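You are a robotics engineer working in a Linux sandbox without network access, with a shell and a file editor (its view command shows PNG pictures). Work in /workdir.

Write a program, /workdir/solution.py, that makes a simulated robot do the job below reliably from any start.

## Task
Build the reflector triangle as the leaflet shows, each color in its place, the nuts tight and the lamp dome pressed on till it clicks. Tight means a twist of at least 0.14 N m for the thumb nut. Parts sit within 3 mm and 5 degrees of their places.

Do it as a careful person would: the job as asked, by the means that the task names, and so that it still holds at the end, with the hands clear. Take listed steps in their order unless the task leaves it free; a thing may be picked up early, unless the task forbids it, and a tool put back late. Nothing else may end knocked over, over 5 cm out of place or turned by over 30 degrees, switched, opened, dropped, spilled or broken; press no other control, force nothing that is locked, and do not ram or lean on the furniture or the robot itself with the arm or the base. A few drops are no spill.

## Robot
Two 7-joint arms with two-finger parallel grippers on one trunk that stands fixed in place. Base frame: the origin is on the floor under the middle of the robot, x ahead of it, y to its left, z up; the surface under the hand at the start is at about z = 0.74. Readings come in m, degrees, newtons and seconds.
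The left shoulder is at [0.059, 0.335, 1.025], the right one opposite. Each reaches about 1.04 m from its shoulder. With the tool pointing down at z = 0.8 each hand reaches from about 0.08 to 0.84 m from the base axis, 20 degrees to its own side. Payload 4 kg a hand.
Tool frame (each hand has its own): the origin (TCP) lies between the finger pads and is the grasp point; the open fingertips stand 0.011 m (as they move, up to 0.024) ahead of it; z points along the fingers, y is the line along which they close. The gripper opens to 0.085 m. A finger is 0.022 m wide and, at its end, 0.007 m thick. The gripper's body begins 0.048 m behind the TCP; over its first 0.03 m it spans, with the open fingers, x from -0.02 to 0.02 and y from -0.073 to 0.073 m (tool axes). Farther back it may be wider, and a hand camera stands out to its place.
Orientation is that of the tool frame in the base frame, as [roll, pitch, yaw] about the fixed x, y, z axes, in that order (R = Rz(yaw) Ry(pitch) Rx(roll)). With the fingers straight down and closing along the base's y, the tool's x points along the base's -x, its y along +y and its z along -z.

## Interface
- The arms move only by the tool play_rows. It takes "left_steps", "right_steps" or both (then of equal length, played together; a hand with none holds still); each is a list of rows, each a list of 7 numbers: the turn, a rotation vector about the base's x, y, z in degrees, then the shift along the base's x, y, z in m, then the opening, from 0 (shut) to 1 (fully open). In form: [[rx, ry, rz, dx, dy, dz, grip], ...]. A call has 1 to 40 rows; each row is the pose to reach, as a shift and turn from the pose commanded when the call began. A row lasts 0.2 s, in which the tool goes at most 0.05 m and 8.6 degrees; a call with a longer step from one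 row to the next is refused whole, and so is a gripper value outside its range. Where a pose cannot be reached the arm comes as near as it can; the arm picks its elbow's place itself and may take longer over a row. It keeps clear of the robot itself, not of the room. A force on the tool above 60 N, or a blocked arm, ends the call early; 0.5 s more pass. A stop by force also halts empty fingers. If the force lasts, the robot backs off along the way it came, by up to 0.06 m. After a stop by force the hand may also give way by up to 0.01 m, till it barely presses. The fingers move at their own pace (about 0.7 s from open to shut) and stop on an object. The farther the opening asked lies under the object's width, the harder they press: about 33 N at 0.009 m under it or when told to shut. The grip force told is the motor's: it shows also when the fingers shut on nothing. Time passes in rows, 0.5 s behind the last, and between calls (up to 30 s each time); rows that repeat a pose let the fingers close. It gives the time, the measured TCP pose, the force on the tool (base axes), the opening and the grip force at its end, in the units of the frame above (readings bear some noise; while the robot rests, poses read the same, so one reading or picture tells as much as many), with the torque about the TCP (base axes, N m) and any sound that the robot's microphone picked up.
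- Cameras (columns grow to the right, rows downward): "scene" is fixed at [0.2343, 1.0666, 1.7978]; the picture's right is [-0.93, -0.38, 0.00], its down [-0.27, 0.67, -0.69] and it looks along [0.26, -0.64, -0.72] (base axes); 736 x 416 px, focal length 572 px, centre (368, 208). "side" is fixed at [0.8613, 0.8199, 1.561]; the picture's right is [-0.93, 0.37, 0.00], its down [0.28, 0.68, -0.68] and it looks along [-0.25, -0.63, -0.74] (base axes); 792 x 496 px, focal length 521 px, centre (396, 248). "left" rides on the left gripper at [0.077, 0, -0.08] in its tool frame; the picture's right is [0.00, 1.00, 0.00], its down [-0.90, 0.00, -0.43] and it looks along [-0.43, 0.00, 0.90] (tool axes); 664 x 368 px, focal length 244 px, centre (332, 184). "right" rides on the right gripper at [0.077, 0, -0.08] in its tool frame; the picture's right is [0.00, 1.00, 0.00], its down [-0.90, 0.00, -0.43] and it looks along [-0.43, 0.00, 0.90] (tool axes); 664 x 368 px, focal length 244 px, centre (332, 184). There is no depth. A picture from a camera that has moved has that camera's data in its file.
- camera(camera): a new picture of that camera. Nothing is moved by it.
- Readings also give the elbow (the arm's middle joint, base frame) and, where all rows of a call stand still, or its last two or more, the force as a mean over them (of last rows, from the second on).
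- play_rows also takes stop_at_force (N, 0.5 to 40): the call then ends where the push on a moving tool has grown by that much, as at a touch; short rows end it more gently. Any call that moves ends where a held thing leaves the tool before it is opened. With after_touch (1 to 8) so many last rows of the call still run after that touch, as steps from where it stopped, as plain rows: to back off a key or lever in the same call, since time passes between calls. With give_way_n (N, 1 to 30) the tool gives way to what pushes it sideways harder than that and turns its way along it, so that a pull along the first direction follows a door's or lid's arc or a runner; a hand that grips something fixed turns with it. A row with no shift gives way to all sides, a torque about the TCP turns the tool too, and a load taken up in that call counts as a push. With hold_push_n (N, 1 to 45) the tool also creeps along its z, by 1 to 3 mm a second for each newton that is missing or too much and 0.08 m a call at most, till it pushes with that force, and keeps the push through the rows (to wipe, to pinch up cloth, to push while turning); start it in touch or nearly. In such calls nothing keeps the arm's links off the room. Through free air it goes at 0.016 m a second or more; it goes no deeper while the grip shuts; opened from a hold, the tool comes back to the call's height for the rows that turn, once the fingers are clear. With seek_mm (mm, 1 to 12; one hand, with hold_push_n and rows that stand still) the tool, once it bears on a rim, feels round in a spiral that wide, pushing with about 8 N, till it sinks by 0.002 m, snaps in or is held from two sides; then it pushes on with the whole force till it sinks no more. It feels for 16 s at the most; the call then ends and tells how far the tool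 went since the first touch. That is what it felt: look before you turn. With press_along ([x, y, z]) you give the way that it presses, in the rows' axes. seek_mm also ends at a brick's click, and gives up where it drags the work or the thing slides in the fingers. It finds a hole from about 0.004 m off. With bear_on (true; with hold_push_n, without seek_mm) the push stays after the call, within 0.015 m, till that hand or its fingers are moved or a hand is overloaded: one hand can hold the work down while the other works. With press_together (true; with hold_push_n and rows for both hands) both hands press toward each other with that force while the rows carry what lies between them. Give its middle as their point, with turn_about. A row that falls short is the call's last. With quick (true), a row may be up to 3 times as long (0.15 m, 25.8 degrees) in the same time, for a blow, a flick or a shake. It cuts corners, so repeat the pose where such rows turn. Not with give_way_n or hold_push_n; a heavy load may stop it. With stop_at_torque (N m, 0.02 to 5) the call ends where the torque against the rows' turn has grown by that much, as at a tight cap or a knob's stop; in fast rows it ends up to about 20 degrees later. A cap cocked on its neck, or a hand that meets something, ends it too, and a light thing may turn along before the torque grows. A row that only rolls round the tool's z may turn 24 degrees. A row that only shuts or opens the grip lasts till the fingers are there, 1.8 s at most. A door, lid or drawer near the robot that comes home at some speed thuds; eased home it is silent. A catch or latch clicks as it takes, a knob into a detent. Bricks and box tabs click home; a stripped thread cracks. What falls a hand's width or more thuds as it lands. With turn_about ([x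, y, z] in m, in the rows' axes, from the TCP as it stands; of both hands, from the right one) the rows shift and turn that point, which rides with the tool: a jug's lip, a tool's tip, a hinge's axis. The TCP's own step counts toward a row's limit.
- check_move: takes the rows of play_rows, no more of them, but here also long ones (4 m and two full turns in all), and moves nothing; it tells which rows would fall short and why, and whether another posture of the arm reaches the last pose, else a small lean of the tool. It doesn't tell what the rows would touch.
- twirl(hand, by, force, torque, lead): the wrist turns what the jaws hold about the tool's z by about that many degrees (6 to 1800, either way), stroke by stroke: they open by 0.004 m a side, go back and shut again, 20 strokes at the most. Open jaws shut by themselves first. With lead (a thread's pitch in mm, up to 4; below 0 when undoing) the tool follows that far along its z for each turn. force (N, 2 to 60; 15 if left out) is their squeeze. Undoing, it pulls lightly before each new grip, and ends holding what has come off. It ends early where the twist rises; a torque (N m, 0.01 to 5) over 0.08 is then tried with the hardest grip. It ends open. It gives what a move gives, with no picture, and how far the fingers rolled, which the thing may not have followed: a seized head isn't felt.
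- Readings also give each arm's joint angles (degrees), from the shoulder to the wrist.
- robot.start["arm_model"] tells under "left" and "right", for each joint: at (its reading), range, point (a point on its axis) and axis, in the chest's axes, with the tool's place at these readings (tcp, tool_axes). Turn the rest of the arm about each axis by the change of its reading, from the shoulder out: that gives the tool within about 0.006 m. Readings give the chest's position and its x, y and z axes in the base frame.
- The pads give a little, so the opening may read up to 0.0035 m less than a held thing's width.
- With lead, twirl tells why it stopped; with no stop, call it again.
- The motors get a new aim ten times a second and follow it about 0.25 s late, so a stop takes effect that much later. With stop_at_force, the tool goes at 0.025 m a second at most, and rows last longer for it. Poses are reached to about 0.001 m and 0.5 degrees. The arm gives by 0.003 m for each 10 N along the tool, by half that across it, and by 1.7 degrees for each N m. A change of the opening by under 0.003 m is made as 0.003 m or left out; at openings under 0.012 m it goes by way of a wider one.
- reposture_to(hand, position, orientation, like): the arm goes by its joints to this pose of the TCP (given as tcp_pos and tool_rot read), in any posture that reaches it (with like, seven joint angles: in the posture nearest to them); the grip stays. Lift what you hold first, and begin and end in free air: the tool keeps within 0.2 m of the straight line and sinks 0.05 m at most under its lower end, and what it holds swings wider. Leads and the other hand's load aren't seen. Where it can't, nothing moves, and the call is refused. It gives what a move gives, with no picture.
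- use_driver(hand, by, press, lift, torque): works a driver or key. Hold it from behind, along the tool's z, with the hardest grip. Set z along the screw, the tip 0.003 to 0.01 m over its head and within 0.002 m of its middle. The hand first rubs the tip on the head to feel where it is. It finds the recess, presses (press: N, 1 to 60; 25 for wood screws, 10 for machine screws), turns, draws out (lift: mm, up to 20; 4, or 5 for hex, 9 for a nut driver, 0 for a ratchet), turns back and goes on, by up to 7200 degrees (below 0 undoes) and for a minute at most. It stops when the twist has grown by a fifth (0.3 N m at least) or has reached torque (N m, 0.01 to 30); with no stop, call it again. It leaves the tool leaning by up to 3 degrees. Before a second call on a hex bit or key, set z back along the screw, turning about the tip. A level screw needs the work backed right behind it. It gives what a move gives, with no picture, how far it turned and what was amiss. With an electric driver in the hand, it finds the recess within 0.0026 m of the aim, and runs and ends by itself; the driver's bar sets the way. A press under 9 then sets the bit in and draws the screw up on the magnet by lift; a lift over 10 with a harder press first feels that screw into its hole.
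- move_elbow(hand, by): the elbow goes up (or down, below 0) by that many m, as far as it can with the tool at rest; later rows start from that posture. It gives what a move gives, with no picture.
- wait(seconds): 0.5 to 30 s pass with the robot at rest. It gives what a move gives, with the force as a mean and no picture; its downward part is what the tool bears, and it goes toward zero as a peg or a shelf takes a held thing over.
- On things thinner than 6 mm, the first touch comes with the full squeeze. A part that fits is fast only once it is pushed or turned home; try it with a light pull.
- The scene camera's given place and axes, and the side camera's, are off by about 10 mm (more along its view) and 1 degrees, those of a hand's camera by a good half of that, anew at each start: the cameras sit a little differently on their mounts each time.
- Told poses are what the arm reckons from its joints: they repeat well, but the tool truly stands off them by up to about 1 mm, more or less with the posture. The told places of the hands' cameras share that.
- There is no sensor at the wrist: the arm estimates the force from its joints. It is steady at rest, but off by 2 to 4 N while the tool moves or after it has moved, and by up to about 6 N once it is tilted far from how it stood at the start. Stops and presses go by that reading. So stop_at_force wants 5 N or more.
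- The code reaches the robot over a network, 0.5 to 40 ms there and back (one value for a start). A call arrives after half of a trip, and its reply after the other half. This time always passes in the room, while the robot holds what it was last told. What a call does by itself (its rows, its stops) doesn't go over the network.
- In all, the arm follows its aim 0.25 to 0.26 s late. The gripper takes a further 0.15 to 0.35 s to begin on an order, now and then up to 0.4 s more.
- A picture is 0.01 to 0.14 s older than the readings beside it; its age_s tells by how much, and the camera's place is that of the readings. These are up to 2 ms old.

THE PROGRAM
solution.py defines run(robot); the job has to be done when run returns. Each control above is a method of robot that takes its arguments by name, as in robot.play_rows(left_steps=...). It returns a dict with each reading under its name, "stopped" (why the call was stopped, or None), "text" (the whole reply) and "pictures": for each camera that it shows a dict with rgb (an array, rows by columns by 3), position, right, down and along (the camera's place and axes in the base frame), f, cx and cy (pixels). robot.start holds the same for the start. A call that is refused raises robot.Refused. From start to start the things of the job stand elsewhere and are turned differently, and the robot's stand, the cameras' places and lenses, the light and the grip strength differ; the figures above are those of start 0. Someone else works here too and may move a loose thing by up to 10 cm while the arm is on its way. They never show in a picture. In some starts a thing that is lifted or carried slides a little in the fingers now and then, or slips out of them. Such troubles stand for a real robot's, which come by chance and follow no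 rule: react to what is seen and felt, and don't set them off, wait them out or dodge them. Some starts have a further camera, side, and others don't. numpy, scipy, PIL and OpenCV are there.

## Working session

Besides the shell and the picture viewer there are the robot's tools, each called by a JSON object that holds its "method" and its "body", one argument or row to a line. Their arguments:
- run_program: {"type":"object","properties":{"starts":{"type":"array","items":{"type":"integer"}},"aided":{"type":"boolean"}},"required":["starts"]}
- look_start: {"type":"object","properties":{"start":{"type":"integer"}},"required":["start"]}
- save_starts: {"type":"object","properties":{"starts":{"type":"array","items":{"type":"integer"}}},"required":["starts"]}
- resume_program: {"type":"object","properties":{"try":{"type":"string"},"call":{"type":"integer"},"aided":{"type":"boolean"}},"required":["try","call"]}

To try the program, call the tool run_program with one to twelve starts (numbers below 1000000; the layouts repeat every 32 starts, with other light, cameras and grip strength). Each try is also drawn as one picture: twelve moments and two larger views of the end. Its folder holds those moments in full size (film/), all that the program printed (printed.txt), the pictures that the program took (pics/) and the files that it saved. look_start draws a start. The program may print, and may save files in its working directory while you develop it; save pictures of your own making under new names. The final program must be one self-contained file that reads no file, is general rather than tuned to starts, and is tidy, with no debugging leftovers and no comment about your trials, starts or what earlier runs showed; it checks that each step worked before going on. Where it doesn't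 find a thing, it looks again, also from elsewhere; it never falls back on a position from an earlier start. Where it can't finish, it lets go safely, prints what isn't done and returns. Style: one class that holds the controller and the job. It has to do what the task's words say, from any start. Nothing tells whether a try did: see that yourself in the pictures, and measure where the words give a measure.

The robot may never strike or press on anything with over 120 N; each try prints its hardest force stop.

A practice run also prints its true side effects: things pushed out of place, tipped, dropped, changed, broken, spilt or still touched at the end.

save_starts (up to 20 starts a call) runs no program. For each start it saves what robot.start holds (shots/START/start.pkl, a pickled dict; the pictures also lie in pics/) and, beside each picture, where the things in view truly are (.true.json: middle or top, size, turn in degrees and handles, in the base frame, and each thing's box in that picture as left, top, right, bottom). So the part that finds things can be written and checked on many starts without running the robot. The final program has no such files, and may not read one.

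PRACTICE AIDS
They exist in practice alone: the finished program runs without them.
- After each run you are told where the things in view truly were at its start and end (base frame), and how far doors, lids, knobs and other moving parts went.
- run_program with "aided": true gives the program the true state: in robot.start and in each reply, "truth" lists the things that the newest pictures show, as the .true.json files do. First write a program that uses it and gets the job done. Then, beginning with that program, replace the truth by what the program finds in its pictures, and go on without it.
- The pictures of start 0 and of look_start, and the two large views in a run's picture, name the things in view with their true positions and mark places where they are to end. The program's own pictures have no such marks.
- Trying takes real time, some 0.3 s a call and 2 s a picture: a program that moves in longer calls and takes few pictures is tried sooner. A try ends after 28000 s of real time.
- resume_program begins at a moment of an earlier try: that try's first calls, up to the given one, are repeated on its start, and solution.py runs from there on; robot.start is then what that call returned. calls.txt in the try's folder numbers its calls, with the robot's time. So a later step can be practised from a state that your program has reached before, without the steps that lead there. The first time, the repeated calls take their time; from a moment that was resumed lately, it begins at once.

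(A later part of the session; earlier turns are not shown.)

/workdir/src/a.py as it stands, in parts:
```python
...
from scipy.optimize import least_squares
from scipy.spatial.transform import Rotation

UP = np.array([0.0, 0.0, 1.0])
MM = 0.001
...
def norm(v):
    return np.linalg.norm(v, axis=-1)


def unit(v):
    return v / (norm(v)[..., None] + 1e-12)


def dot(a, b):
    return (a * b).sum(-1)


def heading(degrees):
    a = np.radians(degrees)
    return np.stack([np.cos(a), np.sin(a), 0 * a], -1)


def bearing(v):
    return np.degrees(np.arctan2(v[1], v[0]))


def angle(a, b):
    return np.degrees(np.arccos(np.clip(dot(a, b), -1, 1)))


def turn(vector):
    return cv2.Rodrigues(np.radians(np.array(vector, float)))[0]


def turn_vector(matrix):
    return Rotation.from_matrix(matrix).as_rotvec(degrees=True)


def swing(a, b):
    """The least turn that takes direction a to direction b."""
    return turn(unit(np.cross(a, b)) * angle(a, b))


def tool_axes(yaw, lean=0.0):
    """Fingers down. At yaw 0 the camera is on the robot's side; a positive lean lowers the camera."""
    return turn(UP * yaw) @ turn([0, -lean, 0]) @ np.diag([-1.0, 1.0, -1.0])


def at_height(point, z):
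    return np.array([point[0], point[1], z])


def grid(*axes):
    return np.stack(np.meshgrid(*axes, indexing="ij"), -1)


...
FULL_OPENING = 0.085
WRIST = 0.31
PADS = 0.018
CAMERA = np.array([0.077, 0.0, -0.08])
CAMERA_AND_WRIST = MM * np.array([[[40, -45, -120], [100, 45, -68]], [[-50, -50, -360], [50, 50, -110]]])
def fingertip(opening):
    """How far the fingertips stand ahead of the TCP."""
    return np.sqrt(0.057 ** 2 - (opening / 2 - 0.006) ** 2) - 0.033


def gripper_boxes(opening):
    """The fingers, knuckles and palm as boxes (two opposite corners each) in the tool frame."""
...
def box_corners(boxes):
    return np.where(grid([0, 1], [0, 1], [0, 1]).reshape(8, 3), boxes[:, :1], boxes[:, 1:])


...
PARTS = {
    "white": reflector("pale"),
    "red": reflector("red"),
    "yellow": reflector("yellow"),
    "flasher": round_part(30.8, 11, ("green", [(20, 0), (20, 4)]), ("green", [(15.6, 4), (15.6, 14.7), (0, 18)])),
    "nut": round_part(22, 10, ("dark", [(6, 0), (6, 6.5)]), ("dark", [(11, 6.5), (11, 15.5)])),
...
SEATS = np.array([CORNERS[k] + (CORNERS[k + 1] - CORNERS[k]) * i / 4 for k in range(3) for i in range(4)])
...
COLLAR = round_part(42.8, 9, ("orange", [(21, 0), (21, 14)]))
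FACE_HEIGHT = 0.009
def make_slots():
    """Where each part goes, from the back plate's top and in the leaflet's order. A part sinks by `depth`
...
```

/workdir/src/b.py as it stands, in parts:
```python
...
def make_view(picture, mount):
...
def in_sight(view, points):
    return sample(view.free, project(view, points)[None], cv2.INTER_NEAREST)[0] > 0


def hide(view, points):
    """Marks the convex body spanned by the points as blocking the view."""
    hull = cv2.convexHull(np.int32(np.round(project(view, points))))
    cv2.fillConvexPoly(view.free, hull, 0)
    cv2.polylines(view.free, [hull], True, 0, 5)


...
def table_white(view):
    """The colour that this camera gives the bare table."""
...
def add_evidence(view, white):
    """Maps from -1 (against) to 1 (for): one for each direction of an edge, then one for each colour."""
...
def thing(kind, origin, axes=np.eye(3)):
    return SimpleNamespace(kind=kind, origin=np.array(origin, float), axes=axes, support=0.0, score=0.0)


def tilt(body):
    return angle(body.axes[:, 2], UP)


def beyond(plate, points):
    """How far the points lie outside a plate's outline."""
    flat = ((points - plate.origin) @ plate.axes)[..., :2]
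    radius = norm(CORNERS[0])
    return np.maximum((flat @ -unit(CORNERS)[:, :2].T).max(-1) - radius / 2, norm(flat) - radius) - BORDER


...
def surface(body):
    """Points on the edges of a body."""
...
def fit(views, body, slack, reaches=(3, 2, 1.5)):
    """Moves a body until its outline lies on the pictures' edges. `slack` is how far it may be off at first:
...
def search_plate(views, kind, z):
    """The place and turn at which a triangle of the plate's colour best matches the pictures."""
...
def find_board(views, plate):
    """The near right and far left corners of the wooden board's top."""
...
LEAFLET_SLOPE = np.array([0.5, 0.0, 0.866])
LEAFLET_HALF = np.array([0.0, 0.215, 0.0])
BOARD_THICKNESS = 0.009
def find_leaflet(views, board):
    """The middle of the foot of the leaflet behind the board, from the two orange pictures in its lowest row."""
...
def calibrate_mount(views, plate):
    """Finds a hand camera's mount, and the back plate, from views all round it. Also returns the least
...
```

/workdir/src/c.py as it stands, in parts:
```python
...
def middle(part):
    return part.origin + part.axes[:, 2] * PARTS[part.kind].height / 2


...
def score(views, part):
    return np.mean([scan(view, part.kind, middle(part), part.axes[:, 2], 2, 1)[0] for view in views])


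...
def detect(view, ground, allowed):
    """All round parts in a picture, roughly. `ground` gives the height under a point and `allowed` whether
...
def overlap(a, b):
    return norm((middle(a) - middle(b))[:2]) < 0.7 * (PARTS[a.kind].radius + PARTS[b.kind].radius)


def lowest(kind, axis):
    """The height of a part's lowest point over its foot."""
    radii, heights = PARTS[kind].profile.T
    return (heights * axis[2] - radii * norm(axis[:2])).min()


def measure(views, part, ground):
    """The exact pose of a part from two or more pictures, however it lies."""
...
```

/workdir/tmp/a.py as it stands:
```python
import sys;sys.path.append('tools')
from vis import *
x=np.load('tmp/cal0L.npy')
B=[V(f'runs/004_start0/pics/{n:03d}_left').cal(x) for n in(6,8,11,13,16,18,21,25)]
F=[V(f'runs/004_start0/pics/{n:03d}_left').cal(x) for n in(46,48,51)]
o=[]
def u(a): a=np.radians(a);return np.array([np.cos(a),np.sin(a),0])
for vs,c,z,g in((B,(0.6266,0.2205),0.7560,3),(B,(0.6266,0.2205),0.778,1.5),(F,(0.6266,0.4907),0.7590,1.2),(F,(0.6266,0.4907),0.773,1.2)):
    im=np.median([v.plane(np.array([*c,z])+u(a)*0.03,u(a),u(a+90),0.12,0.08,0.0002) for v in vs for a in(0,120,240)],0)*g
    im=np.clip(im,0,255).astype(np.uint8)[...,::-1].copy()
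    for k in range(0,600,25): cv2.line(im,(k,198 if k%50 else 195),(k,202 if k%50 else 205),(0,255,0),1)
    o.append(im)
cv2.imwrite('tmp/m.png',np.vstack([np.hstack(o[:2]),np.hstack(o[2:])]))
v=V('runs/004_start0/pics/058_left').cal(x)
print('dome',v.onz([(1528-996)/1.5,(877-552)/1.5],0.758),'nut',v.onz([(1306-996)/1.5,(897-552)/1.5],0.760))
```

View /workdir/tmp/m.png

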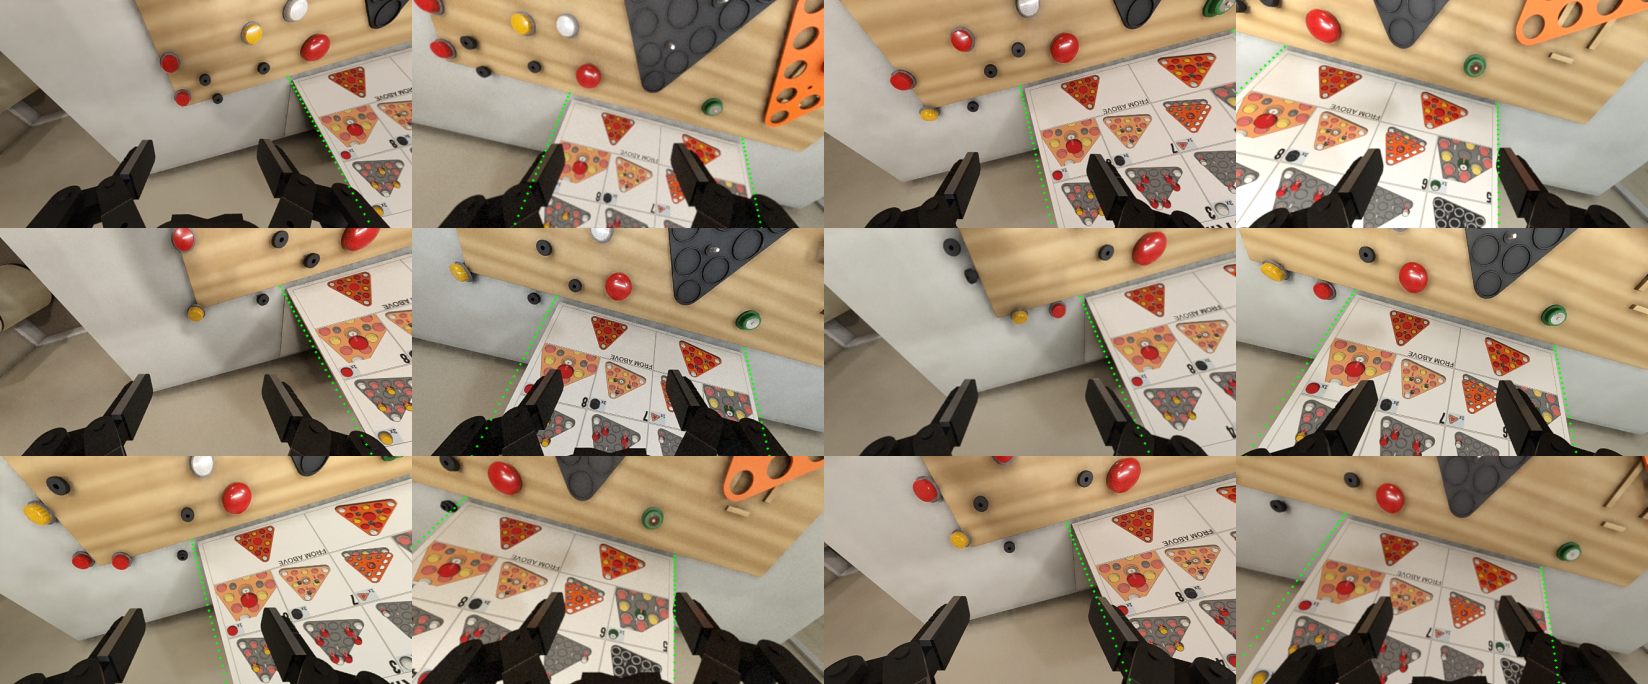

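```bash
cd /workdir; cat > src/d.py <<'E'


# ---------------------------------------------------------------- the controller and the job

SIDE = {"left": 1, "right": -1}
OTHER = {"left": "right", "right": "left"}
SURVEY = {"left": [(0.45, 0.5), (0.72, 0.48), (0.73, 0.15), (0.58, 0.0), (0.42, 0.1)],
          "right": [(0.58, -0.08), (0.76, -0.12), (0.72, -0.36), (0.55, -0.33), (0.4, -0.2)]}


class TriangleBuilder:
    """Drives both arms through the job, one hand at a time. A step that goes wrong raises RuntimeError;
    the robot then frees its hand, looks again and carries on from what it sees."""

    def __init__(self, robot):
        self.robot = robot
        self.now = robot.start
        chest, chest_axes = np.array(self.now["chest position"]), np.array(self.now["chest axes"])
        self.shoulder = {hand: chest + np.array([0.059, 0.335 * SIDE[hand], 0]) @ chest_axes for hand in SIDE}
        self.hand = "left"
        self.opening = dict.fromkeys(SIDE, FULL_OPENING)
        self.mount, self.white = {}, {}
        self.plate = self.face = self.face_home = self.board = self.leaflet = None
        self.level = 0.754
        self.slots = make_slots()
        self.loose = []
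        self.held = None
        self.steadied = self.clicked = self.upset = False
        self.failures = 0

    # ------------------------------------------------------------ moving

    def pose(self):
        axes = Rotation.from_euler("xyz", self.now[self.hand + "_tool_rot"], degrees=True).as_matrix()
        return np.array(self.now[self.hand + "_tcp_pos"]), axes

    def width(self):
        return self.now[self.hand + "_opening"]

    def wrist_twist(self, hand):
        return 180 - SIDE[hand] * self.now[hand + "_joint angles"][6]

    def twist(self, hand, position, axes, near=180.0):
        """The hand's turn about its own axis; 0 and 360, with the camera towards the shoulder, are its limits."""
        upright = swing(axes[:, 2], -UP) @ axes
        twist = bearing(-upright[:, 0]) - bearing(position - self.shoulder[hand])
        return near + (twist - near + 180) % 360 - 180

    def reaches(self, hand, position, axes):
        """Whether the arm, with its elbow up, takes this pose with every joint well inside its range."""
        arm = position - WRIST * axes[:, 2] - self.shoulder[hand]
        length = norm(arm)
        if not 0.27 < norm(arm[:2]) <= length < 0.718:
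            return False
        along = (length ** 2 + FOREARM ** 2 - UPPER_ARM ** 2) / (2 * length * FOREARM)
        forearm = (along * unit(arm) + np.sqrt(1 - along ** 2) * unit(np.cross(arm, np.cross(arm, UP)))) @ axes
        twist = bearing(forearm * [-1, -1, 0]) % 360
        return (18 < angle(forearm, UP) < 112 and 22 < twist < 338
                and abs(twist - self.twist(hand, position, axes)) < 90)

    def row(self, turned=(0, 0, 0), shift=(0, 0, 0)):
        return [*map(float, turned), *map(float, shift), float(self.opening[self.hand] / FULL_OPENING)]

    def note(self, reply):
        self.now = reply
        sounds = reply["text"].partition("heard:")[2]
        self.clicked |= "snap" in sounds or "click" in sounds

    def wait(self):
        self.note(self.robot.wait(seconds=0.5))

    def play(self, rows, **options):
        """Plays the rows. Returns whether they ended at a force or torque that was asked for."""
        self.note(self.robot.play_rows(**{self.hand + "_steps": rows}, **options))
        stopped = self.now["stopped"]
        if stopped and "asked" not in stopped:
            raise RuntimeError(f"the {self.hand} arm stopped: {stopped}")
        return bool(stopped)

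    def go(self, *poses):
        """Moves through the poses in straight lines, turning the way round that the wrist allows."""
        def state(position, axes, near=180.0):
            yaw = self.twist(self.hand, position, axes, near) + bearing(position - self.shoulder[self.hand])
            return np.r_[position, turn_vector(swing(-UP, axes[:, 2])), yaw]

        states = [state(*self.pose(), self.wrist_twist(self.hand))]
        for pose in poses:
            change = state(*pose) - states[-1]
            count = int(max(norm(change[:3]) / (0.025 if self.held else 0.04), norm(change[3:]) / 7.5)) + 1
            states += list(np.linspace(states[-1], state(*pose), count + 1)[1:])
        path = [(s[:3], turn(s[3:6]) @ tool_axes(s[6])) for s in states]
        for first in range(0, len(path) - 1, 22):
            position, axes = path[first]
            self.play([self.row(turn_vector(a @ axes.T), p - position) for p, a in path[first + 1:first + 23]])
        position, axes = self.pose()
        if norm(position - path[-1][0]) > 0.008 or norm(turn_vector(axes @ path[-1][1].T)) > 4:
            raise RuntimeError(f"the {self.hand} arm fell short of its aim")

    def shift(self, by, step=0.015, **options):
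        count = min(int(norm(by) / step) + 1, 40)
        return self.play([self.row(shift=by * (i + 1) / count) for i in range(count)], **options)

    def creep(self, by, force=7):
        """A slow shift. Returns whether it ended early at a touch."""
        return self.shift(by, 0.003, stop_at_force=force)

    def steer(self, point, aim, within):
        """Brings a point that rides with the tool over its aim, making up for the joints' friction."""
        for _ in range(4):
            position, axes = self.pose()
            miss = aim - position - axes @ point
            if norm(miss[:2]) < within and abs(miss[2]) < MM or self.creep(miss, 8):
                return

    def roll(self, degrees, **options):
        count = int(abs(degrees) / 23.6) + 1
        return self.play([self.row(UP * degrees * (i + 1) / count) for i in range(count)], **options)

    def grip(self, opening):
        self.opening[self.hand] = min(opening, FULL_OPENING)
        self.play([self.row()])

    def release(self):
        """Opens a little and backs away."""
        self.held = None
        self.grip(self.width() + 0.008)
        self.shift(-0.02 * self.pose()[1][:, 2])
        self.rise()

    def clear_height(self):
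        """The height of the TCP from which the fingers and what they hold pass over everything."""
        return self.level + 0.04 + (norm(self.held.origin) if self.held else 0.025)

    def rise(self):
        missing = self.clear_height() - self.pose()[0][2]
        if missing > 0.004:
            self.shift(UP * missing)

    def travel(self, position, axes):
        """Goes to a pose by a way that is over the parts and clear of the leaflet."""
        self.rise()
        start, over = self.pose(), at_height(position, max(position[2], self.clear_height()))
        way = []
        if self.leaflet is not None and norm(start[0] - over) + norm(start[1][:, 0] - axes[:, 0]) / 10 > 0.03:
            for p, a in (start, (over, axes)):
                limit = self.leaflet[0] + (p[2] - self.leaflet[2]) * LEAFLET_SLOPE[0] - 0.08
                way += [(np.r_[limit, p[1:]], a)] if p[0] > limit else []
        self.go(*way, (over, axes), (position, axes))

    def park(self):
        self.travel(self.shoulder[self.hand] + [0.3, 0.1 * SIDE[self.hand], 0], tool_axes(70.0 * SIDE[self.hand]))

    def use(self, hand):
        if hand != self.hand:
            self.park()
            self.hand = hand

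    # ------------------------------------------------------------ what lies where

    def is_covered(self):
        return any(slot.filled for slot in self.slots if slot.kind == "face")

    def place(self, slot):
        return thing(slot.kind, self.plate.origin + self.plate.axes @ slot.offset, self.plate.axes)

    def fitted(self):
        return [self.place(slot) for slot in self.slots if slot.filled]

    def plates(self):
        return [self.plate] + ([self.face] if self.face else [])

    def in_hand(self):
        position, axes = self.pose()
        return thing(self.held.kind, position + axes @ self.held.origin, axes @ self.held.axes)

    def hold(self, body):
        position, axes = self.pose()
        self.held = thing(body.kind, (body.origin - position) @ axes, axes.T @ body.axes)

    def ground(self, points):
        """The height of the table, board, plate or leaflet under each point."""
        on_board = ((points >= self.board[0]) & (points <= self.board[1]))[..., :2].all(-1)
        heights = [self.board[0, 2] - BOARD_THICKNESS * ~on_board,
                   (beyond(self.plate, points) < 0) * (self.level + (FACE_HEIGHT if self.is_covered() else MM))]
        if self.face:
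            over = dot(points - self.face.origin, self.face.axes[:, 2])
            heights.append((beyond(self.face, points) < 0) * (points[..., 2] - over))
        behind = points - self.leaflet
        rise = np.minimum((behind[..., 0] + 0.002) * LEAFLET_SLOPE[2] / LEAFLET_SLOPE[0], 0.26)
        return np.max(heights + [(abs(behind[..., 1]) < LEAFLET_HALF[1]) * (self.leaflet[2] + rise)], axis=0)

    def obstacles(self, but=None):
        """Points on the edges of everything that a hand has to keep off."""
        bodies = self.plates() + self.fitted() + [part for part in self.loose if part.score > 0.35 and part is not but]
        corners = box_corners(self.board[None])[0, [0, 2, 6, 4, 0]]
        edges = [np.linspace(a, b, int(norm(b - a) / 0.004)) for a, b in zip(corners, corners[1:])]
        edges += [self.leaflet + side * LEAFLET_HALF + np.linspace(0 * UP, 0.3 * LEAFLET_SLOPE, 70) for side in (-1, 1)]
        return np.vstack([surface(body) for body in bodies] + edges)

    def room(self, position, axes, opening, points):
        """The least distance from the hand to the points; 0 if it would touch them or the ground."""
        boxes = np.concatenate([gripper_boxes(opening), CAMERA_AND_WRIST])
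        corners = position + box_corners(boxes) @ axes.T
        if (corners[..., 2] - self.ground(corners)).min() < MM:
            return 0.0
        local = (points[norm(points - position - 0.08 * -axes[:, 2]) < 0.16] - position) @ axes
        gaps = abs(local[:, None] - boxes.mean(1)) - np.ptp(boxes, axis=1) / 2
        return norm(np.maximum(gaps, 0)).min(initial=0.1)

    # ------------------------------------------------------------ looking

    def look(self):
        self.wait()
        picture = self.robot.camera(camera=self.hand)["pictures"][self.hand]
        view = make_view(picture, self.mount.get(self.hand, np.zeros(7)))
        position, axes = self.pose()
        for corners in box_corners(gripper_boxes(self.width())):
            hide(view, position + corners @ axes.T)
        if self.hand not in self.white:
            self.white[self.hand] = table_white(view)
        add_evidence(view, self.white[self.hand])
        return view

    def look_at(self, point, offset, like):
        """Takes a picture with the point at this offset in the tool frame, from the free and reachable
        orientation that is nearest to `like`."""
        outward = heading(bearing(point - self.shoulder[self.hand]) - 90)
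        options = [like] + [turn(lean * outward) @ tool_axes(yaw) for yaw in range(0, 360, 15) for lean in range(0, 50, 7)]
        points = None if self.board is None else self.obstacles()
        for axes in sorted(options, key=lambda axes: -np.trace(axes @ like.T)):
            position = point - axes @ offset
            if (position[2] > point[2] + 0.05 and self.reaches(self.hand, position, axes)
                    and (points is None or self.room(position - 0.015 * UP, axes, FULL_OPENING, points) > 0.004)):
                self.travel(position, axes)
                return self.look()
        raise RuntimeError(f"the {self.hand} camera cannot get to {point.round(2)}")

    def look_down(self, x, y, distance=0.3):
        point = np.array([x, y, self.level])
        twist = np.clip(self.wrist_twist(self.hand), 30, 330) if distance < 0.25 else 30 * SIDE[self.hand]
        return self.look_at(point, CAMERA + distance * unit(np.array([-0.2, 0, 1])),
                            tool_axes(bearing(point - self.shoulder[self.hand]) + twist))

    def calibrate(self, hand):
        """Finds the back plate and, from views all round it, how the hand's camera sits on its mount."""
        self.use(hand)
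        x, y = ((0.58, 0.2), (0.55, 0.0), (0.55, 0.35))[self.failures % 3]
        view = self.look_down(x, y - 0.15 * (hand == "right"), 0.34)
        plate = fit([view], search_plate([view], "back", self.level), (20, 20, 20, 2, 2, 5), (8, 4, 2))
        if plate.support < 0.5:
            raise RuntimeError(f"the {hand} camera does not see the back plate")
        plate = thing("back", plate.origin, turn(UP * bearing(plate.axes[:, 0])))
        outward = bearing(plate.origin - self.shoulder[hand])
        views = [view] + [self.look_at(plate.origin, [0.035, sideways, 0.13], tool_axes(outward + twist * SIDE[hand], lean))
                          for twist, lean, sideways in ((40, 25, 0.0), (90, 0, 0.04), (140, -30, -0.04),
                                                        (200, 0, 0.0), (230, -35, 0.04), (290, 15, -0.04))]
        mount, plate, agreement = calibrate_mount(views, plate)
        if agreement < 0.5:
            raise RuntimeError(f"the {hand} camera's views of the back plate disagree")
        self.mount[hand], self.plate, self.level = mount, plate, plate.origin[2]

    def track_plate(self, view, wide=False):
        """Finds the back plate, or the face plate on it, afresh. Returns whether it was found."""
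        kind, lift = ("fitted face", FACE_HEIGHT) if self.is_covered() else ("back", 0.0)
        guess = thing(kind, at_height(self.plate.origin, self.level + lift), turn(UP * bearing(self.plate.axes[:, 0])))
        if wide:
            guess = fit([view], search_plate([view], kind, self.level + lift), (8, 8, 1, 0, 0, 4), (8, 4))
            thirds = round(bearing(self.plate.axes[:, 0] @ guess.axes) / 120)
            guess.axes = guess.axes @ turn(UP * 120 * thirds)
        for part in self.fitted() + ([self.in_hand()] if self.held else []):
            if part.kind in PARTS:
                hide(view, surface(part))
        found = fit([view], guess, (4, 4, 0.6, 0.2, 0.2, 2), (9, 4, 2, 1.5))
        if found.support > 0.5:
            self.plate = thing("back", found.origin - lift * found.axes[:, 2], found.axes)
        return found.support > 0.5

    def find_plate(self):
        for distance, wide in ((0.22, False), (0.36, True)):
            view = self.look_down(*self.plate.origin[:2], distance)
            if self.track_plate(view, wide):
                return view
        raise RuntimeError("the back plate is not to be seen")

    def update(self, view):
        """Brings the list of loose parts in line with a picture. Their scores say how sure each one is."""
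        def allowed(points):
            behind = (points[..., 0] > self.leaflet[0]) & (abs(points[..., 1] - self.leaflet[1]) < LEAFLET_HALF[1])
            return ~behind & ((points > [0.25, -0.5, 0]) & (points < [0.92, 0.85, 2])).all(-1)

        found = detect(view, self.ground, allowed)
        self.loose = [part for part in self.loose if norm(part.origin - view.position) > 0.25
                      or not in_sight(view, surface(part)).all() or any(overlap(part, other) for other in found)]
        wanted = {slot.kind for slot in self.slots if not slot.filled}
        known = self.fitted() + ([self.in_hand()] if self.held else [])
        for part in found:
            if part.kind in ("white", "nut") and any(beyond(plate, middle(part)) < 0 for plate in self.plates()):
                part.score -= 0.25  # Empty seats and holes look much like these.
            rivals = [other for other in self.loose if overlap(part, other)]
            if (part.kind in wanted and part.score > 0.15
                    and all(other.kind == part.kind or other.score < part.score + 0.1 for other in rivals)
                    and all(norm(middle(part) - middle(body)) > 0.012 for body in known if body.kind in PARTS)):
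                part.score = max(other.score for other in rivals + [part] if other.kind == part.kind)
                self.loose = [other for other in self.loose if not overlap(part, other)] + [part]

    def survey(self):
        """Looks over the whole table; after a failure, from other places than before."""
        views = []
        aside = 0.04 * heading(100.0 * self.failures)[:2] * (self.failures > 0)
        for hand in (self.hand, OTHER[self.hand]):
            self.use(hand)
            self.opening[hand] = FULL_OPENING
            views += [self.look_down(*(spot + aside)) for spot in SURVEY[hand]]
        if not self.is_covered():
            face = fit(views, search_plate(views, "face", self.level + 0.006), (6, 6, 6, 4, 4, 4), (6, 3, 2, 1.5))
            self.face = face if face.support > 0.3 else self.face
            if not self.face:
                raise RuntimeError("the face plate is not to be seen")
            self.face_home = self.face_home or self.face
        if self.board is None:
            self.board = find_board(views, self.plate)
            self.leaflet = find_leaflet(views, self.board)
        for view in views:
            self.update(view)
E
cat > src/e.py <<'E'

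    # ------------------------------------------------------------ choosing how to hold a part

    def best_pose(self, hand, frame, lean, offset, opening, points, twist):
        """Of the tool poses round a frame's axis that have its origin at `offset`, the one with most room and
        the least turn from this twist of the wrist. None if there is none."""
        options = []
        for yaw in range(0, 360, 10):
            axes = frame.axes @ tool_axes(yaw, lean)
            position = frame.origin - axes @ offset
            room = self.reaches(hand, position, axes) and self.room(position, axes, opening, points)
            if room > 0.7 * MM:
                merit = 60 * min(room / MM, 6) - abs(self.twist(hand, position, axes) - twist) - 300 * axes[2, 2]
                options.append((merit, (position, axes)))
        return max(options, key=lambda option: option[0])[1] if options else None

    def plan(self, part, slots):
        """A grasp of the part and, if that hand can bring it there as it holds it, a slot and the pose at it."""
        shape, points, fallback = PARTS[part.kind], self.obstacles(part), None
        if tilt(part) < 65:
            leans = [0, -10, -20, 10, 20, -35, 35]
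        else:
            leans = sorted((side * (tilt(part) - less) for side in (-1, 1) for less in (45, 38, 20, 0)),
                           key=lambda lean: abs(lean - np.clip(lean, *LEAN_LIMITS)))
        for higher, spare in ((0, 0.014), (0, 0.007), (0.003, 0.007), (0.006, 0.007)):
            for hand in (self.hand, OTHER[self.hand]):
                for lean in leans:
                    direct = abs(lean) <= 20
                    opening = (shape.width if direct else max(shape.width, 2 * shape.radius)) + spare
                    offset = UP * (PADS + higher + 0.008 * abs(heading(lean)[1])) - shape.hold * tool_axes(0, lean)[2]
                    pose = self.best_pose(hand, part, lean, offset, opening, points, self.wrist_twist(hand))
                    if not pose:
                        continue
                    grasp = SimpleNamespace(hand=hand, pose=pose, opening=opening, slot=None, end=None)
                    fallback = fallback or grasp
                    for slot in slots if direct else ():
                        end = self.best_pose(hand, self.place(slot), lean, offset, shape.width + 0.008, points,
                                             self.twist(hand, *pose))
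                        if end:
                            grasp.slot, grasp.end = slot, end
                            return grasp
            if fallback:
                return fallback
        raise RuntimeError(f"there is no room to grasp the {part.kind} part")

    # ------------------------------------------------------------ picking up and putting down

    def nearest_hand(self, point):
        distance = {hand: norm((point - self.shoulder[hand])[:2]) for hand in SIDE}
        return "left" if distance["left"] < max(0.79, distance["right"]) else "right"

    def choose(self, kind, count):
        """The part of this kind to take next: a sure one, first any that lies on the back plate."""
        def likeliest():
            return sorted((part for part in self.loose if part.kind == kind), key=lambda part: -part.score)[:count]

        if not likeliest() or self.failures % 3 == 2 and likeliest()[0].score < 0.5:
            self.survey()
        parts = sorted(likeliest(), key=lambda part: (part.score < 0.3, beyond(self.plate, part.origin) > 0.02,
                                                      self.nearest_hand(part.origin) != self.hand))
        if not parts:
            raise RuntimeError(f"no {kind} part is to be seen")
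        return parts[self.failures // 2 % len(parts)]

    def inspect(self, part):
        """Looks at a loose part from two sides. Returns the pictures, and the part as it really lies."""
        self.use(self.nearest_hand(part.origin))
        self.opening[self.hand] = 0.07
        twist = np.clip(self.wrist_twist(self.hand), 60, 300) + 50 * (self.failures % 3 - 1) * (self.failures > 1)
        like = tool_axes(bearing(part.origin - self.shoulder[self.hand]) + twist)
        inward = np.sign(dot(like[:, 1], part.origin - self.shoulder[self.hand]))
        self.forget(part)
        views = [self.look_at(middle(part), [0.03, 0.06 * inward, 0.1], like)]
        self.update(views[0])
        near = [other for other in self.loose if other.kind == part.kind and norm(other.origin - part.origin) < 0.03]
        part = max(near, key=lambda other: other.score, default=part)
        views.append(self.look_at(middle(part), [0.01, -0.025 * inward, 0.085], self.pose()[1]))
        return views, self.confirm(views, part)

    def forget(self, part):
        self.loose = [other for other in self.loose if other is not part]

    def confirm(self, views, part):
        self.forget(part)
        found = measure(views, part, self.ground)
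        if min(score([view], found) for view in views) < 0.25 or found.support < 0.5:
            raise RuntimeError(f"the {part.kind} part is not where it was seen")
        if any(norm(body.origin - found.origin) < 0.008 for body in self.fitted() if body.kind == found.kind):
            raise RuntimeError(f"that {part.kind} part is fitted already")
        self.loose = [other for other in self.loose if not overlap(found, other)] + [found]
        return found

    def pick_up(self, part, slots):
        """Takes a loose part. Returns the grasp that it is held with."""
        views, part = self.inspect(part)
        grasp = self.plan(part, slots)
        for _ in range(2):
            position, axes = grasp.pose
            self.use(grasp.hand)
            self.opening[self.hand] = grasp.opening
            self.travel(position - 0.03 * axes[:, 2], axes)
            views.append(self.look())
            part = self.confirm(views, part)
            grasp = self.plan(part, slots)
            if grasp.hand == self.hand and norm(turn_vector(grasp.pose[1] @ axes.T)) < 15:
                break
        else:
            raise RuntimeError(f"it is not clear how the {part.kind} part lies")
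        shape = PARTS[part.kind]
        self.close_on(part, grasp.pose, grasp.opening, shape.width, shape.width if grasp.slot else 2 * shape.radius)
        return grasp

    def close_on(self, body, pose, opening, *widths):
        """From just over a body: goes to the pose, grips, checks the width between the pads and lifts."""
        position, axes = pose
        if norm(turn_vector(self.pose()[1] @ axes.T)) > 1.5 or opening != self.opening[self.hand]:
            self.opening[self.hand] = opening
            self.go((position - 0.03 * axes[:, 2], axes))
        self.shift(position - self.pose()[0], 0.005, stop_at_force=10)
        if norm(position - self.pose()[0]) > 0.004:
            raise RuntimeError(f"the fingers met something on their way to the {body.kind} part")
        self.grip(0.0)
        if not min(widths) - 0.003 < self.width() < max(widths) + 0.003:
            raise RuntimeError(f"the fingers did not close on the {body.kind} part")
        self.forget(body)
        self.hold(body)
        self.held.origin[1] = 0.0
        self.held.axes = swing(self.held.axes[:, 2], unit(self.held.axes[:, 2] * [1, 0, 1])) @ self.held.axes
        self.rise()

    def put_down(self):
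        """Sets the held part on a clear spot near the left hand, as upright as the wrist allows. One that
        cannot be turned far enough to right itself is left upside down, with room for a better grasp."""
        kind, axis = self.held.kind, self.held.axes[:, 2]
        gripped = bearing(-axis[[2, 0]])
        lean = np.clip(gripped, *LEAN_LIMITS)
        if abs(gripped - lean) > 63:
            lean = np.clip(gripped - 180 * np.sign(gripped), *LEAN_LIMITS)
        axis = tool_axes(0, lean) @ axis
        height = axis[2] * PARTS[kind].height / 2 - lowest(kind, axis)
        points = self.obstacles()
        spots = grid(np.arange(self.board[0, 0] - 0.12, self.board[1, 0], 0.015),
                     np.arange(self.board[0, 1], self.board[1, 1], 0.015), [self.level]).reshape(-1, 3)
        spots[:, 2] = self.ground(spots)
        space = cKDTree(points[:, :2]).query(spots[:, :2])[0]
        cost = norm(spots - self.pose()[0]) + norm(spots - self.plate.origin)
        cost -= 8 * np.minimum(space, 0.11 if abs(gripped) > 45 else 0.05)
        usable = (space > 0.04) & (norm((spots - self.shoulder["left"])[:, :2]) < 0.75)
        for spot in spots[usable][np.argsort(cost[usable])]:
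            for drop in (0.0, 0.006, 0.012) if abs(lean) > 25 else (0.0,):
                pose = self.best_pose(self.hand, thing(kind, spot + UP * (height + drop)), lean, middle(self.held),
                                      self.width() + 0.03, points, self.wrist_twist(self.hand))
                if pose:
                    self.travel(pose[0] + 0.012 * UP, pose[1])
                    self.creep(-UP * (0.012 if drop else 0.016))
                    part = self.in_hand()
                    part.score, self.held = 1.0, None
                    self.loose.append(part)
                    self.grip(self.width() + 0.02)
                    return self.release()
        raise RuntimeError(f"there is no room to put the {kind} part down")

    # ------------------------------------------------------------ fitting

    def check_hold(self, view):
        """Sees how the held part sits in the fingers."""
        expected = self.in_hand()
        firm = fit([view], expected, (1.5, 1.5, 0.3, 0.5, 0.5, 0.5), (4, 2, 1.5))
        slid = fit([view], expected, (4, 4, 4, 6, 6, 6), (8, 5, 3, 2, 1.5))
        found = slid if slid.support > firm.support + 0.12 else firm
        if found.support < 0.4 or tilt(found) > 7:
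            raise RuntimeError(f"the {found.kind} part has slid in the fingers")
        self.hold(found)

    def feel_in(self, slot):
        """Lowers the held part into its slot. Where it lands on the rim, the next try goes to the spot that
        is then the likeliest; the hand camera is least sure along its own line of sight."""
        place = self.place(slot).origin
        offsets = grid(np.arange(-4, 4.1, 0.25) * MM, np.arange(-4, 4.1, 0.25) * MM, [0.0])[:, :, 0]
        axes = self.pose()[1]
        belief = (1 + (offsets @ axes[:, 0] / 0.0017) ** 2 + (offsets @ axes[:, 1] / 0.0012) ** 2) ** -3
        start = slot.depth + 0.002
        for _ in range(12):
            best = ndimage.gaussian_filter(belief, 2.5 * slot.play / MM).argmax()
            self.steer(self.held.origin, place + offsets.reshape(-1, 3)[best] + UP * start, 0.4 * slot.play)
            height = start
            for force in (6, 8, 10):
                self.creep(-UP * (height + 0.004), force)
                before, reached = height, self.in_hand().origin - place
                height = reached[2]
                if height < min(slot.depth / 2, 0.003):
                    return
                if abs(height - slot.depth) < 0.0012 or before - height < 0.0005:
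                    break
            if height > slot.depth + 0.006:
                break
            belief *= 1 - 0.9 * np.exp(-(norm((offsets - reached)[..., :2]) / slot.play) ** 4)
            start = max(height, slot.depth) + 0.002
            self.shift(UP * (start - height))
        raise RuntimeError(f"the {slot.kind} part does not go in")

    def is_seated(self, view, slot):
        found = fit([view], self.place(slot), (2, 2, 0.3, 0, 0, 0))
        return norm(found.origin - self.place(slot).origin) < 0.003 and score([view], found) > 0.1

    def fit_part(self, kind):
        slots = [slot for slot in self.slots if slot.kind == kind and not slot.filled]
        part = self.choose(kind, len(slots))
        slots.sort(key=lambda slot: norm(self.place(slot).origin - self.shoulder[self.nearest_hand(part.origin)]))
        grasp = self.pick_up(part, slots)
        if not grasp.slot:
            return self.put_down()
        self.travel(at_height(grasp.end[0], self.clear_height()), grasp.end[1])
        view = self.look()
        self.check_hold(view)
        if not self.track_plate(view):
            raise RuntimeError("the back plate is not where it was")
        self.feel_in(grasp.slot)
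        self.release()
        view = self.look()
        self.track_plate(view)
        if not self.is_seated(view, grasp.slot):
            raise RuntimeError(f"the {kind} part does not sit in its place")
        grasp.slot.filled = True

    def find_face(self, axes):
        """Measures the loose face plate from above. Returns the pose that grips its collar so that the tool
        has about these axes once the plate lies on the studs."""
        for offset, slack in (([0.04, 0, 0.17], 15), ([0.0, 0, 0.075], 3)):
            view = self.look_at(self.face.origin, offset, axes if slack > 3 else pose[1])
            guesses = [self.face] + [search_plate([view], "face", self.level + lift) for lift in (0.006, 0.025)]
            found = max((fit([view], guess, (slack, slack, slack, 4, 4, 4), (8, 5, 3, 2, 1.5)) for guess in guesses),
                        key=lambda face: face.support)
            if found.support < 0.5:
                self.survey()
                raise RuntimeError("the face plate is not where it was seen")
            self.face = found
            grips = [found.axes @ turn(UP * third) @ self.plate.axes.T @ axes for third in (0, 120, 240)]
            poses = [(found.origin + found.axes[:, 2] * (COLLAR.hold + PADS), grip) for grip in grips]
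            pose = min(poses, key=lambda pose: abs(self.twist(self.hand, *pose) - 180))
        return pose

    def fit_face(self):
        slot = next(slot for slot in self.slots if slot.kind == "face")
        self.use("left")
        self.opening["left"] = 0.06
        axes = tool_axes(bearing(self.plate.origin - self.shoulder["left"]) + 180)
        view = self.look_at(self.plate.origin, [0.05, 0, 0.13], axes)
        for other in self.slots:
            other.filled = other.filled and self.is_seated(view, other)
        if not all(other.filled for other in self.slots[:self.slots.index(slot)]):
            raise RuntimeError("a part has left its seat")
        self.travel(at_height(self.plate.origin, self.clear_height()), axes)
        if not self.track_plate(self.look()):
            raise RuntimeError("the back plate is not where it was")
        pose = self.find_face(axes)
        self.close_on(self.face, pose, 0.06, COLLAR.width)
        self.travel(at_height(self.plate.origin, self.clear_height() + 0.004), axes)
        found = fit([self.look()], self.in_hand(), (3, 3, 3, 3, 3, 3), (10, 5, 3, 2, 1.5))
        if found.support < 0.5 or tilt(found) > 8:
            raise RuntimeError("the face plate has slid in the fingers")
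        self.hold(found)
        aim = self.plate.axes @ turn(UP * 120 * round(bearing(found.axes[:, 0] @ self.plate.axes) / 120))
        self.go((self.pose()[0], aim @ self.held.axes.T))
        self.feel_in(slot)
        self.release()
        slot.filled, self.face = True, None

    def put_face_back(self):
        home, face = self.face_home, self.in_hand()
        yaw = (bearing(home.axes[:, 0]) - bearing(face.axes[:, 0]) + 60) % 120 - 60
        axes = turn(UP * yaw) @ swing(face.axes[:, 2], UP) @ self.pose()[1]
        self.travel(at_height(home.origin - axes @ self.held.origin, self.clear_height() + 0.004), axes)
        self.creep(-UP * 0.05)
        self.face = self.in_hand()
        self.release()

    # ------------------------------------------------------------ fastening

    def steady(self):
        """Leaves the right hand pressing on the nearest corner, so that the nuts cannot turn the triangle."""
        self.use("right")
        self.find_plate()
        corner = min((part for part in self.fitted() if part.kind == "white"),
                     key=lambda part: norm(part.origin - self.shoulder["right"]))
        self.steadied = bearing(corner.origin - self.plate.origin)
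        axes = tool_axes(self.steadied, -58)
        self.opening["right"] = 0.008
        position = corner.origin + UP * PARTS["white"].height - axes @ [-0.011, 0, fingertip(0.008)]
        self.travel(position + 0.012 * UP, axes)
        if not self.creep(-UP * 0.02):
            raise RuntimeError("the right hand did not meet the triangle's corner")
        self.play([self.row()] * 5, hold_push_n=18, press_along=[0, 0, -1], bear_on=True)
        self.hand = "left"

    def stop_steadying(self):
        if self.steadied is not None:
            if self.hand == "left":
                self.use("right")
            self.steadied = None
            self.use("left")

    def mean_torque(self, count):
        readings = [self.now["left_torque"][2]]
        while len(readings) < count:
            self.wait()
            readings.append(self.now["left_torque"][2])
        return np.mean(readings)

    def tighten(self, slot):
        """Runs a nut down stroke by stroke, with the hand's camera turned away from the steadying hand."""
        if self.steadied is None:
            self.steady()
        outward = bearing(self.plate.origin - self.shoulder["left"])
        first = min(outward + 330, self.steadied % 360 + 55)
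        self.opening["left"] = 0.028
        self.travel(at_height(self.place(slot).origin, self.clear_height()), tool_axes(first))
        if not self.track_plate(self.look()):
            raise RuntimeError("the triangle is not where it was")
        position = at_height(self.place(slot).origin, self.level + 0.0435)
        free = []
        for _ in range(30):
            self.steer(0 * UP, position, 0.8 * MM)
            self.grip(0.0)
            if abs(self.width() - PARTS["nut"].width) > 0.003:
                slot.filled = False
                raise RuntimeError("there is no nut between the fingers")
            self.roll(-188, stop_at_torque=0.15)
            rest = np.mean(free or [0.0])
            if self.mean_torque(2) - rest > 0.07:
                self.roll(-45)
                slot.fast = self.mean_torque(8) - rest > 0.16
            else:
                free.append(self.mean_torque(1))
            self.grip(0.028)
            if slot.fast:
                return self.rise()
            self.roll((first - bearing(-self.pose()[1][:, 0]) + 20) % 360 - 20)
        raise RuntimeError("a nut does not get tight")

    def press_dome(self, slot):
        """Pushes on the dome's top with shut fingers, harder and harder until it clicks."""
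        self.use("left")
        top = thing("dome", self.place(slot).origin + UP * PARTS["dome"].height)
        pose = self.best_pose("left", top, 0, UP * (fingertip(0.006) + 0.012), 0.006, self.obstacles(), self.wrist_twist("left"))
        if not pose:
            raise RuntimeError("the dome is out of reach")
        self.shift(UP * max(pose[0][2] - self.pose()[0][2], 0))
        self.grip(0.0)
        self.travel(*pose)
        rest = self.now["left_ft_force"][2]
        self.creep(-UP * 0.02)
        for _ in range(16):
            if self.clicked or self.now["left_ft_force"][2] - rest > 50:
                break
            self.shift(-UP * 0.003, 0.002)
        self.shift(UP * (pose[0][2] - self.pose()[0][2] + 0.02))
        if not self.clicked:
            raise RuntimeError("the dome did not click")
        slot.fast = True

    # ------------------------------------------------------------ the whole job

    def let_go(self):
        """Frees the working hand. What it still holds is put down, if need be just where it is."""
        self.wait()
        if self.held and self.width() > 0.008:
            try:
                return self.put_face_back() if self.held.kind == "face" else self.put_down()
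            except (RuntimeError, self.robot.Refused):
                self.creep(-UP * 0.08)
        self.release()

    def recover(self):
        spot = self.pose()[0]
        lost = self.held
        self.let_go()
        self.stop_steadying()
        self.upset = False
        if self.board is not None:
            self.opening[self.hand] = FULL_OPENING
            if lost:
                self.update(self.look_down(*spot[:2], 0.2))
            self.update(self.find_plate())

    def next_step(self):
        """Does the next thing that the job needs. Returns False once there is none."""
        empty = [slot for slot in self.slots if not slot.filled]
        slack = [slot for slot in self.slots if not slot.fast]
        if len(self.mount) < 2:
            self.calibrate("left" if "right" in self.mount else "right")
        elif self.board is None:
            self.survey()
        elif empty and empty[0].kind == "face":
            self.fit_face()
        elif empty and empty[0].kind != "dome":
            self.fit_part(empty[0].kind)
        elif slack and slack[0].kind == "nut":
            self.tighten(slack[0])
        elif empty:
            self.stop_steadying()
            self.clicked = False
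            self.fit_part("dome")
        elif slack:
            self.press_dome(slack[0])
        return bool(empty or slack)

    def build(self):
        for _ in range(120):
            try:
                if self.upset:
                    self.recover()
                if self.failures >= 12 or not self.next_step():
                    break
                self.failures = 0
            except (RuntimeError, self.robot.Refused) as trouble:
                print(f"Looking again: {trouble}.")
                self.failures += 1
                self.upset = True
        self.finish()

    def finish(self):
        """Takes the hands clear and tells what is not done."""
        for step in ([self.let_go] if self.upset else []) + [self.stop_steadying, self.park]:
            try:
                step()
            except (RuntimeError, self.robot.Refused) as trouble:
                print(f"While clearing the hands: {trouble}.")
        undone = [f"{slot.kind} ({'not fast' if slot.filled else 'not fitted'})"
                  for slot in self.slots if not (slot.filled and slot.fast)]
        print("Not done: " + ", ".join(undone) + "." if undone else "The reflector triangle is built.")


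def run(robot):
    TriangleBuilder(robot).build()
E
python3 - <<'E'
a=open('/workdir/src/a.py').read()
a=a.replace("WRIST = 0.31\n","UPPER_ARM, FOREARM, WRIST = 0.42, 0.314, 0.31\nLEAN_LIMITS = (-80, 45)\n").replace("from scipy.spatial.transform","from scipy.spatial import cKDTree\nfrom scipy.spatial.transform")
open('/workdir/src/a.py','w').write(a)
d=open('/workdir/src/d.py').read()
d=d.replace("        self.held = None\n        self.steadied = self.clicked = self.upset = False","        self.held = self.steadied = None\n        self.clicked = self.upset = False")
open('/workdir/src/d.py','w').write(d)
e=open('/workdir/src/e.py').read()
e=e.replace("self.slots[:self.slots.index(slot)]","self.slots[:len(SEATS) + 1]")
open('/workdir/src/e.py','w').write(e)
E
grep -h -o "stopped[^|]\{0,140\}" runs/009_start0/*.txt runs/008_start0/*.txt runs/015_start0/*.txt| sort | uniq -c | sort -rn | head -5
```

```text
      8 stopped in row 6 (left hand): the force on the tool changed by as much as was asked; the commanded pose now lies on the row's line, as far along as
      2 stopped: the jaws are shut, and hold nothing
      2 stopped in row 5 (left hand): touch
      2 stopped in row 5 (left hand): the force on the tool changed by as much as was asked; the commanded pose now lies on the row's line, as far along as
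      2 stopped in row 4 (left hand): the force on the tool changed by as much as was asked; the commanded pose now lies on the row's line, as far along as
```

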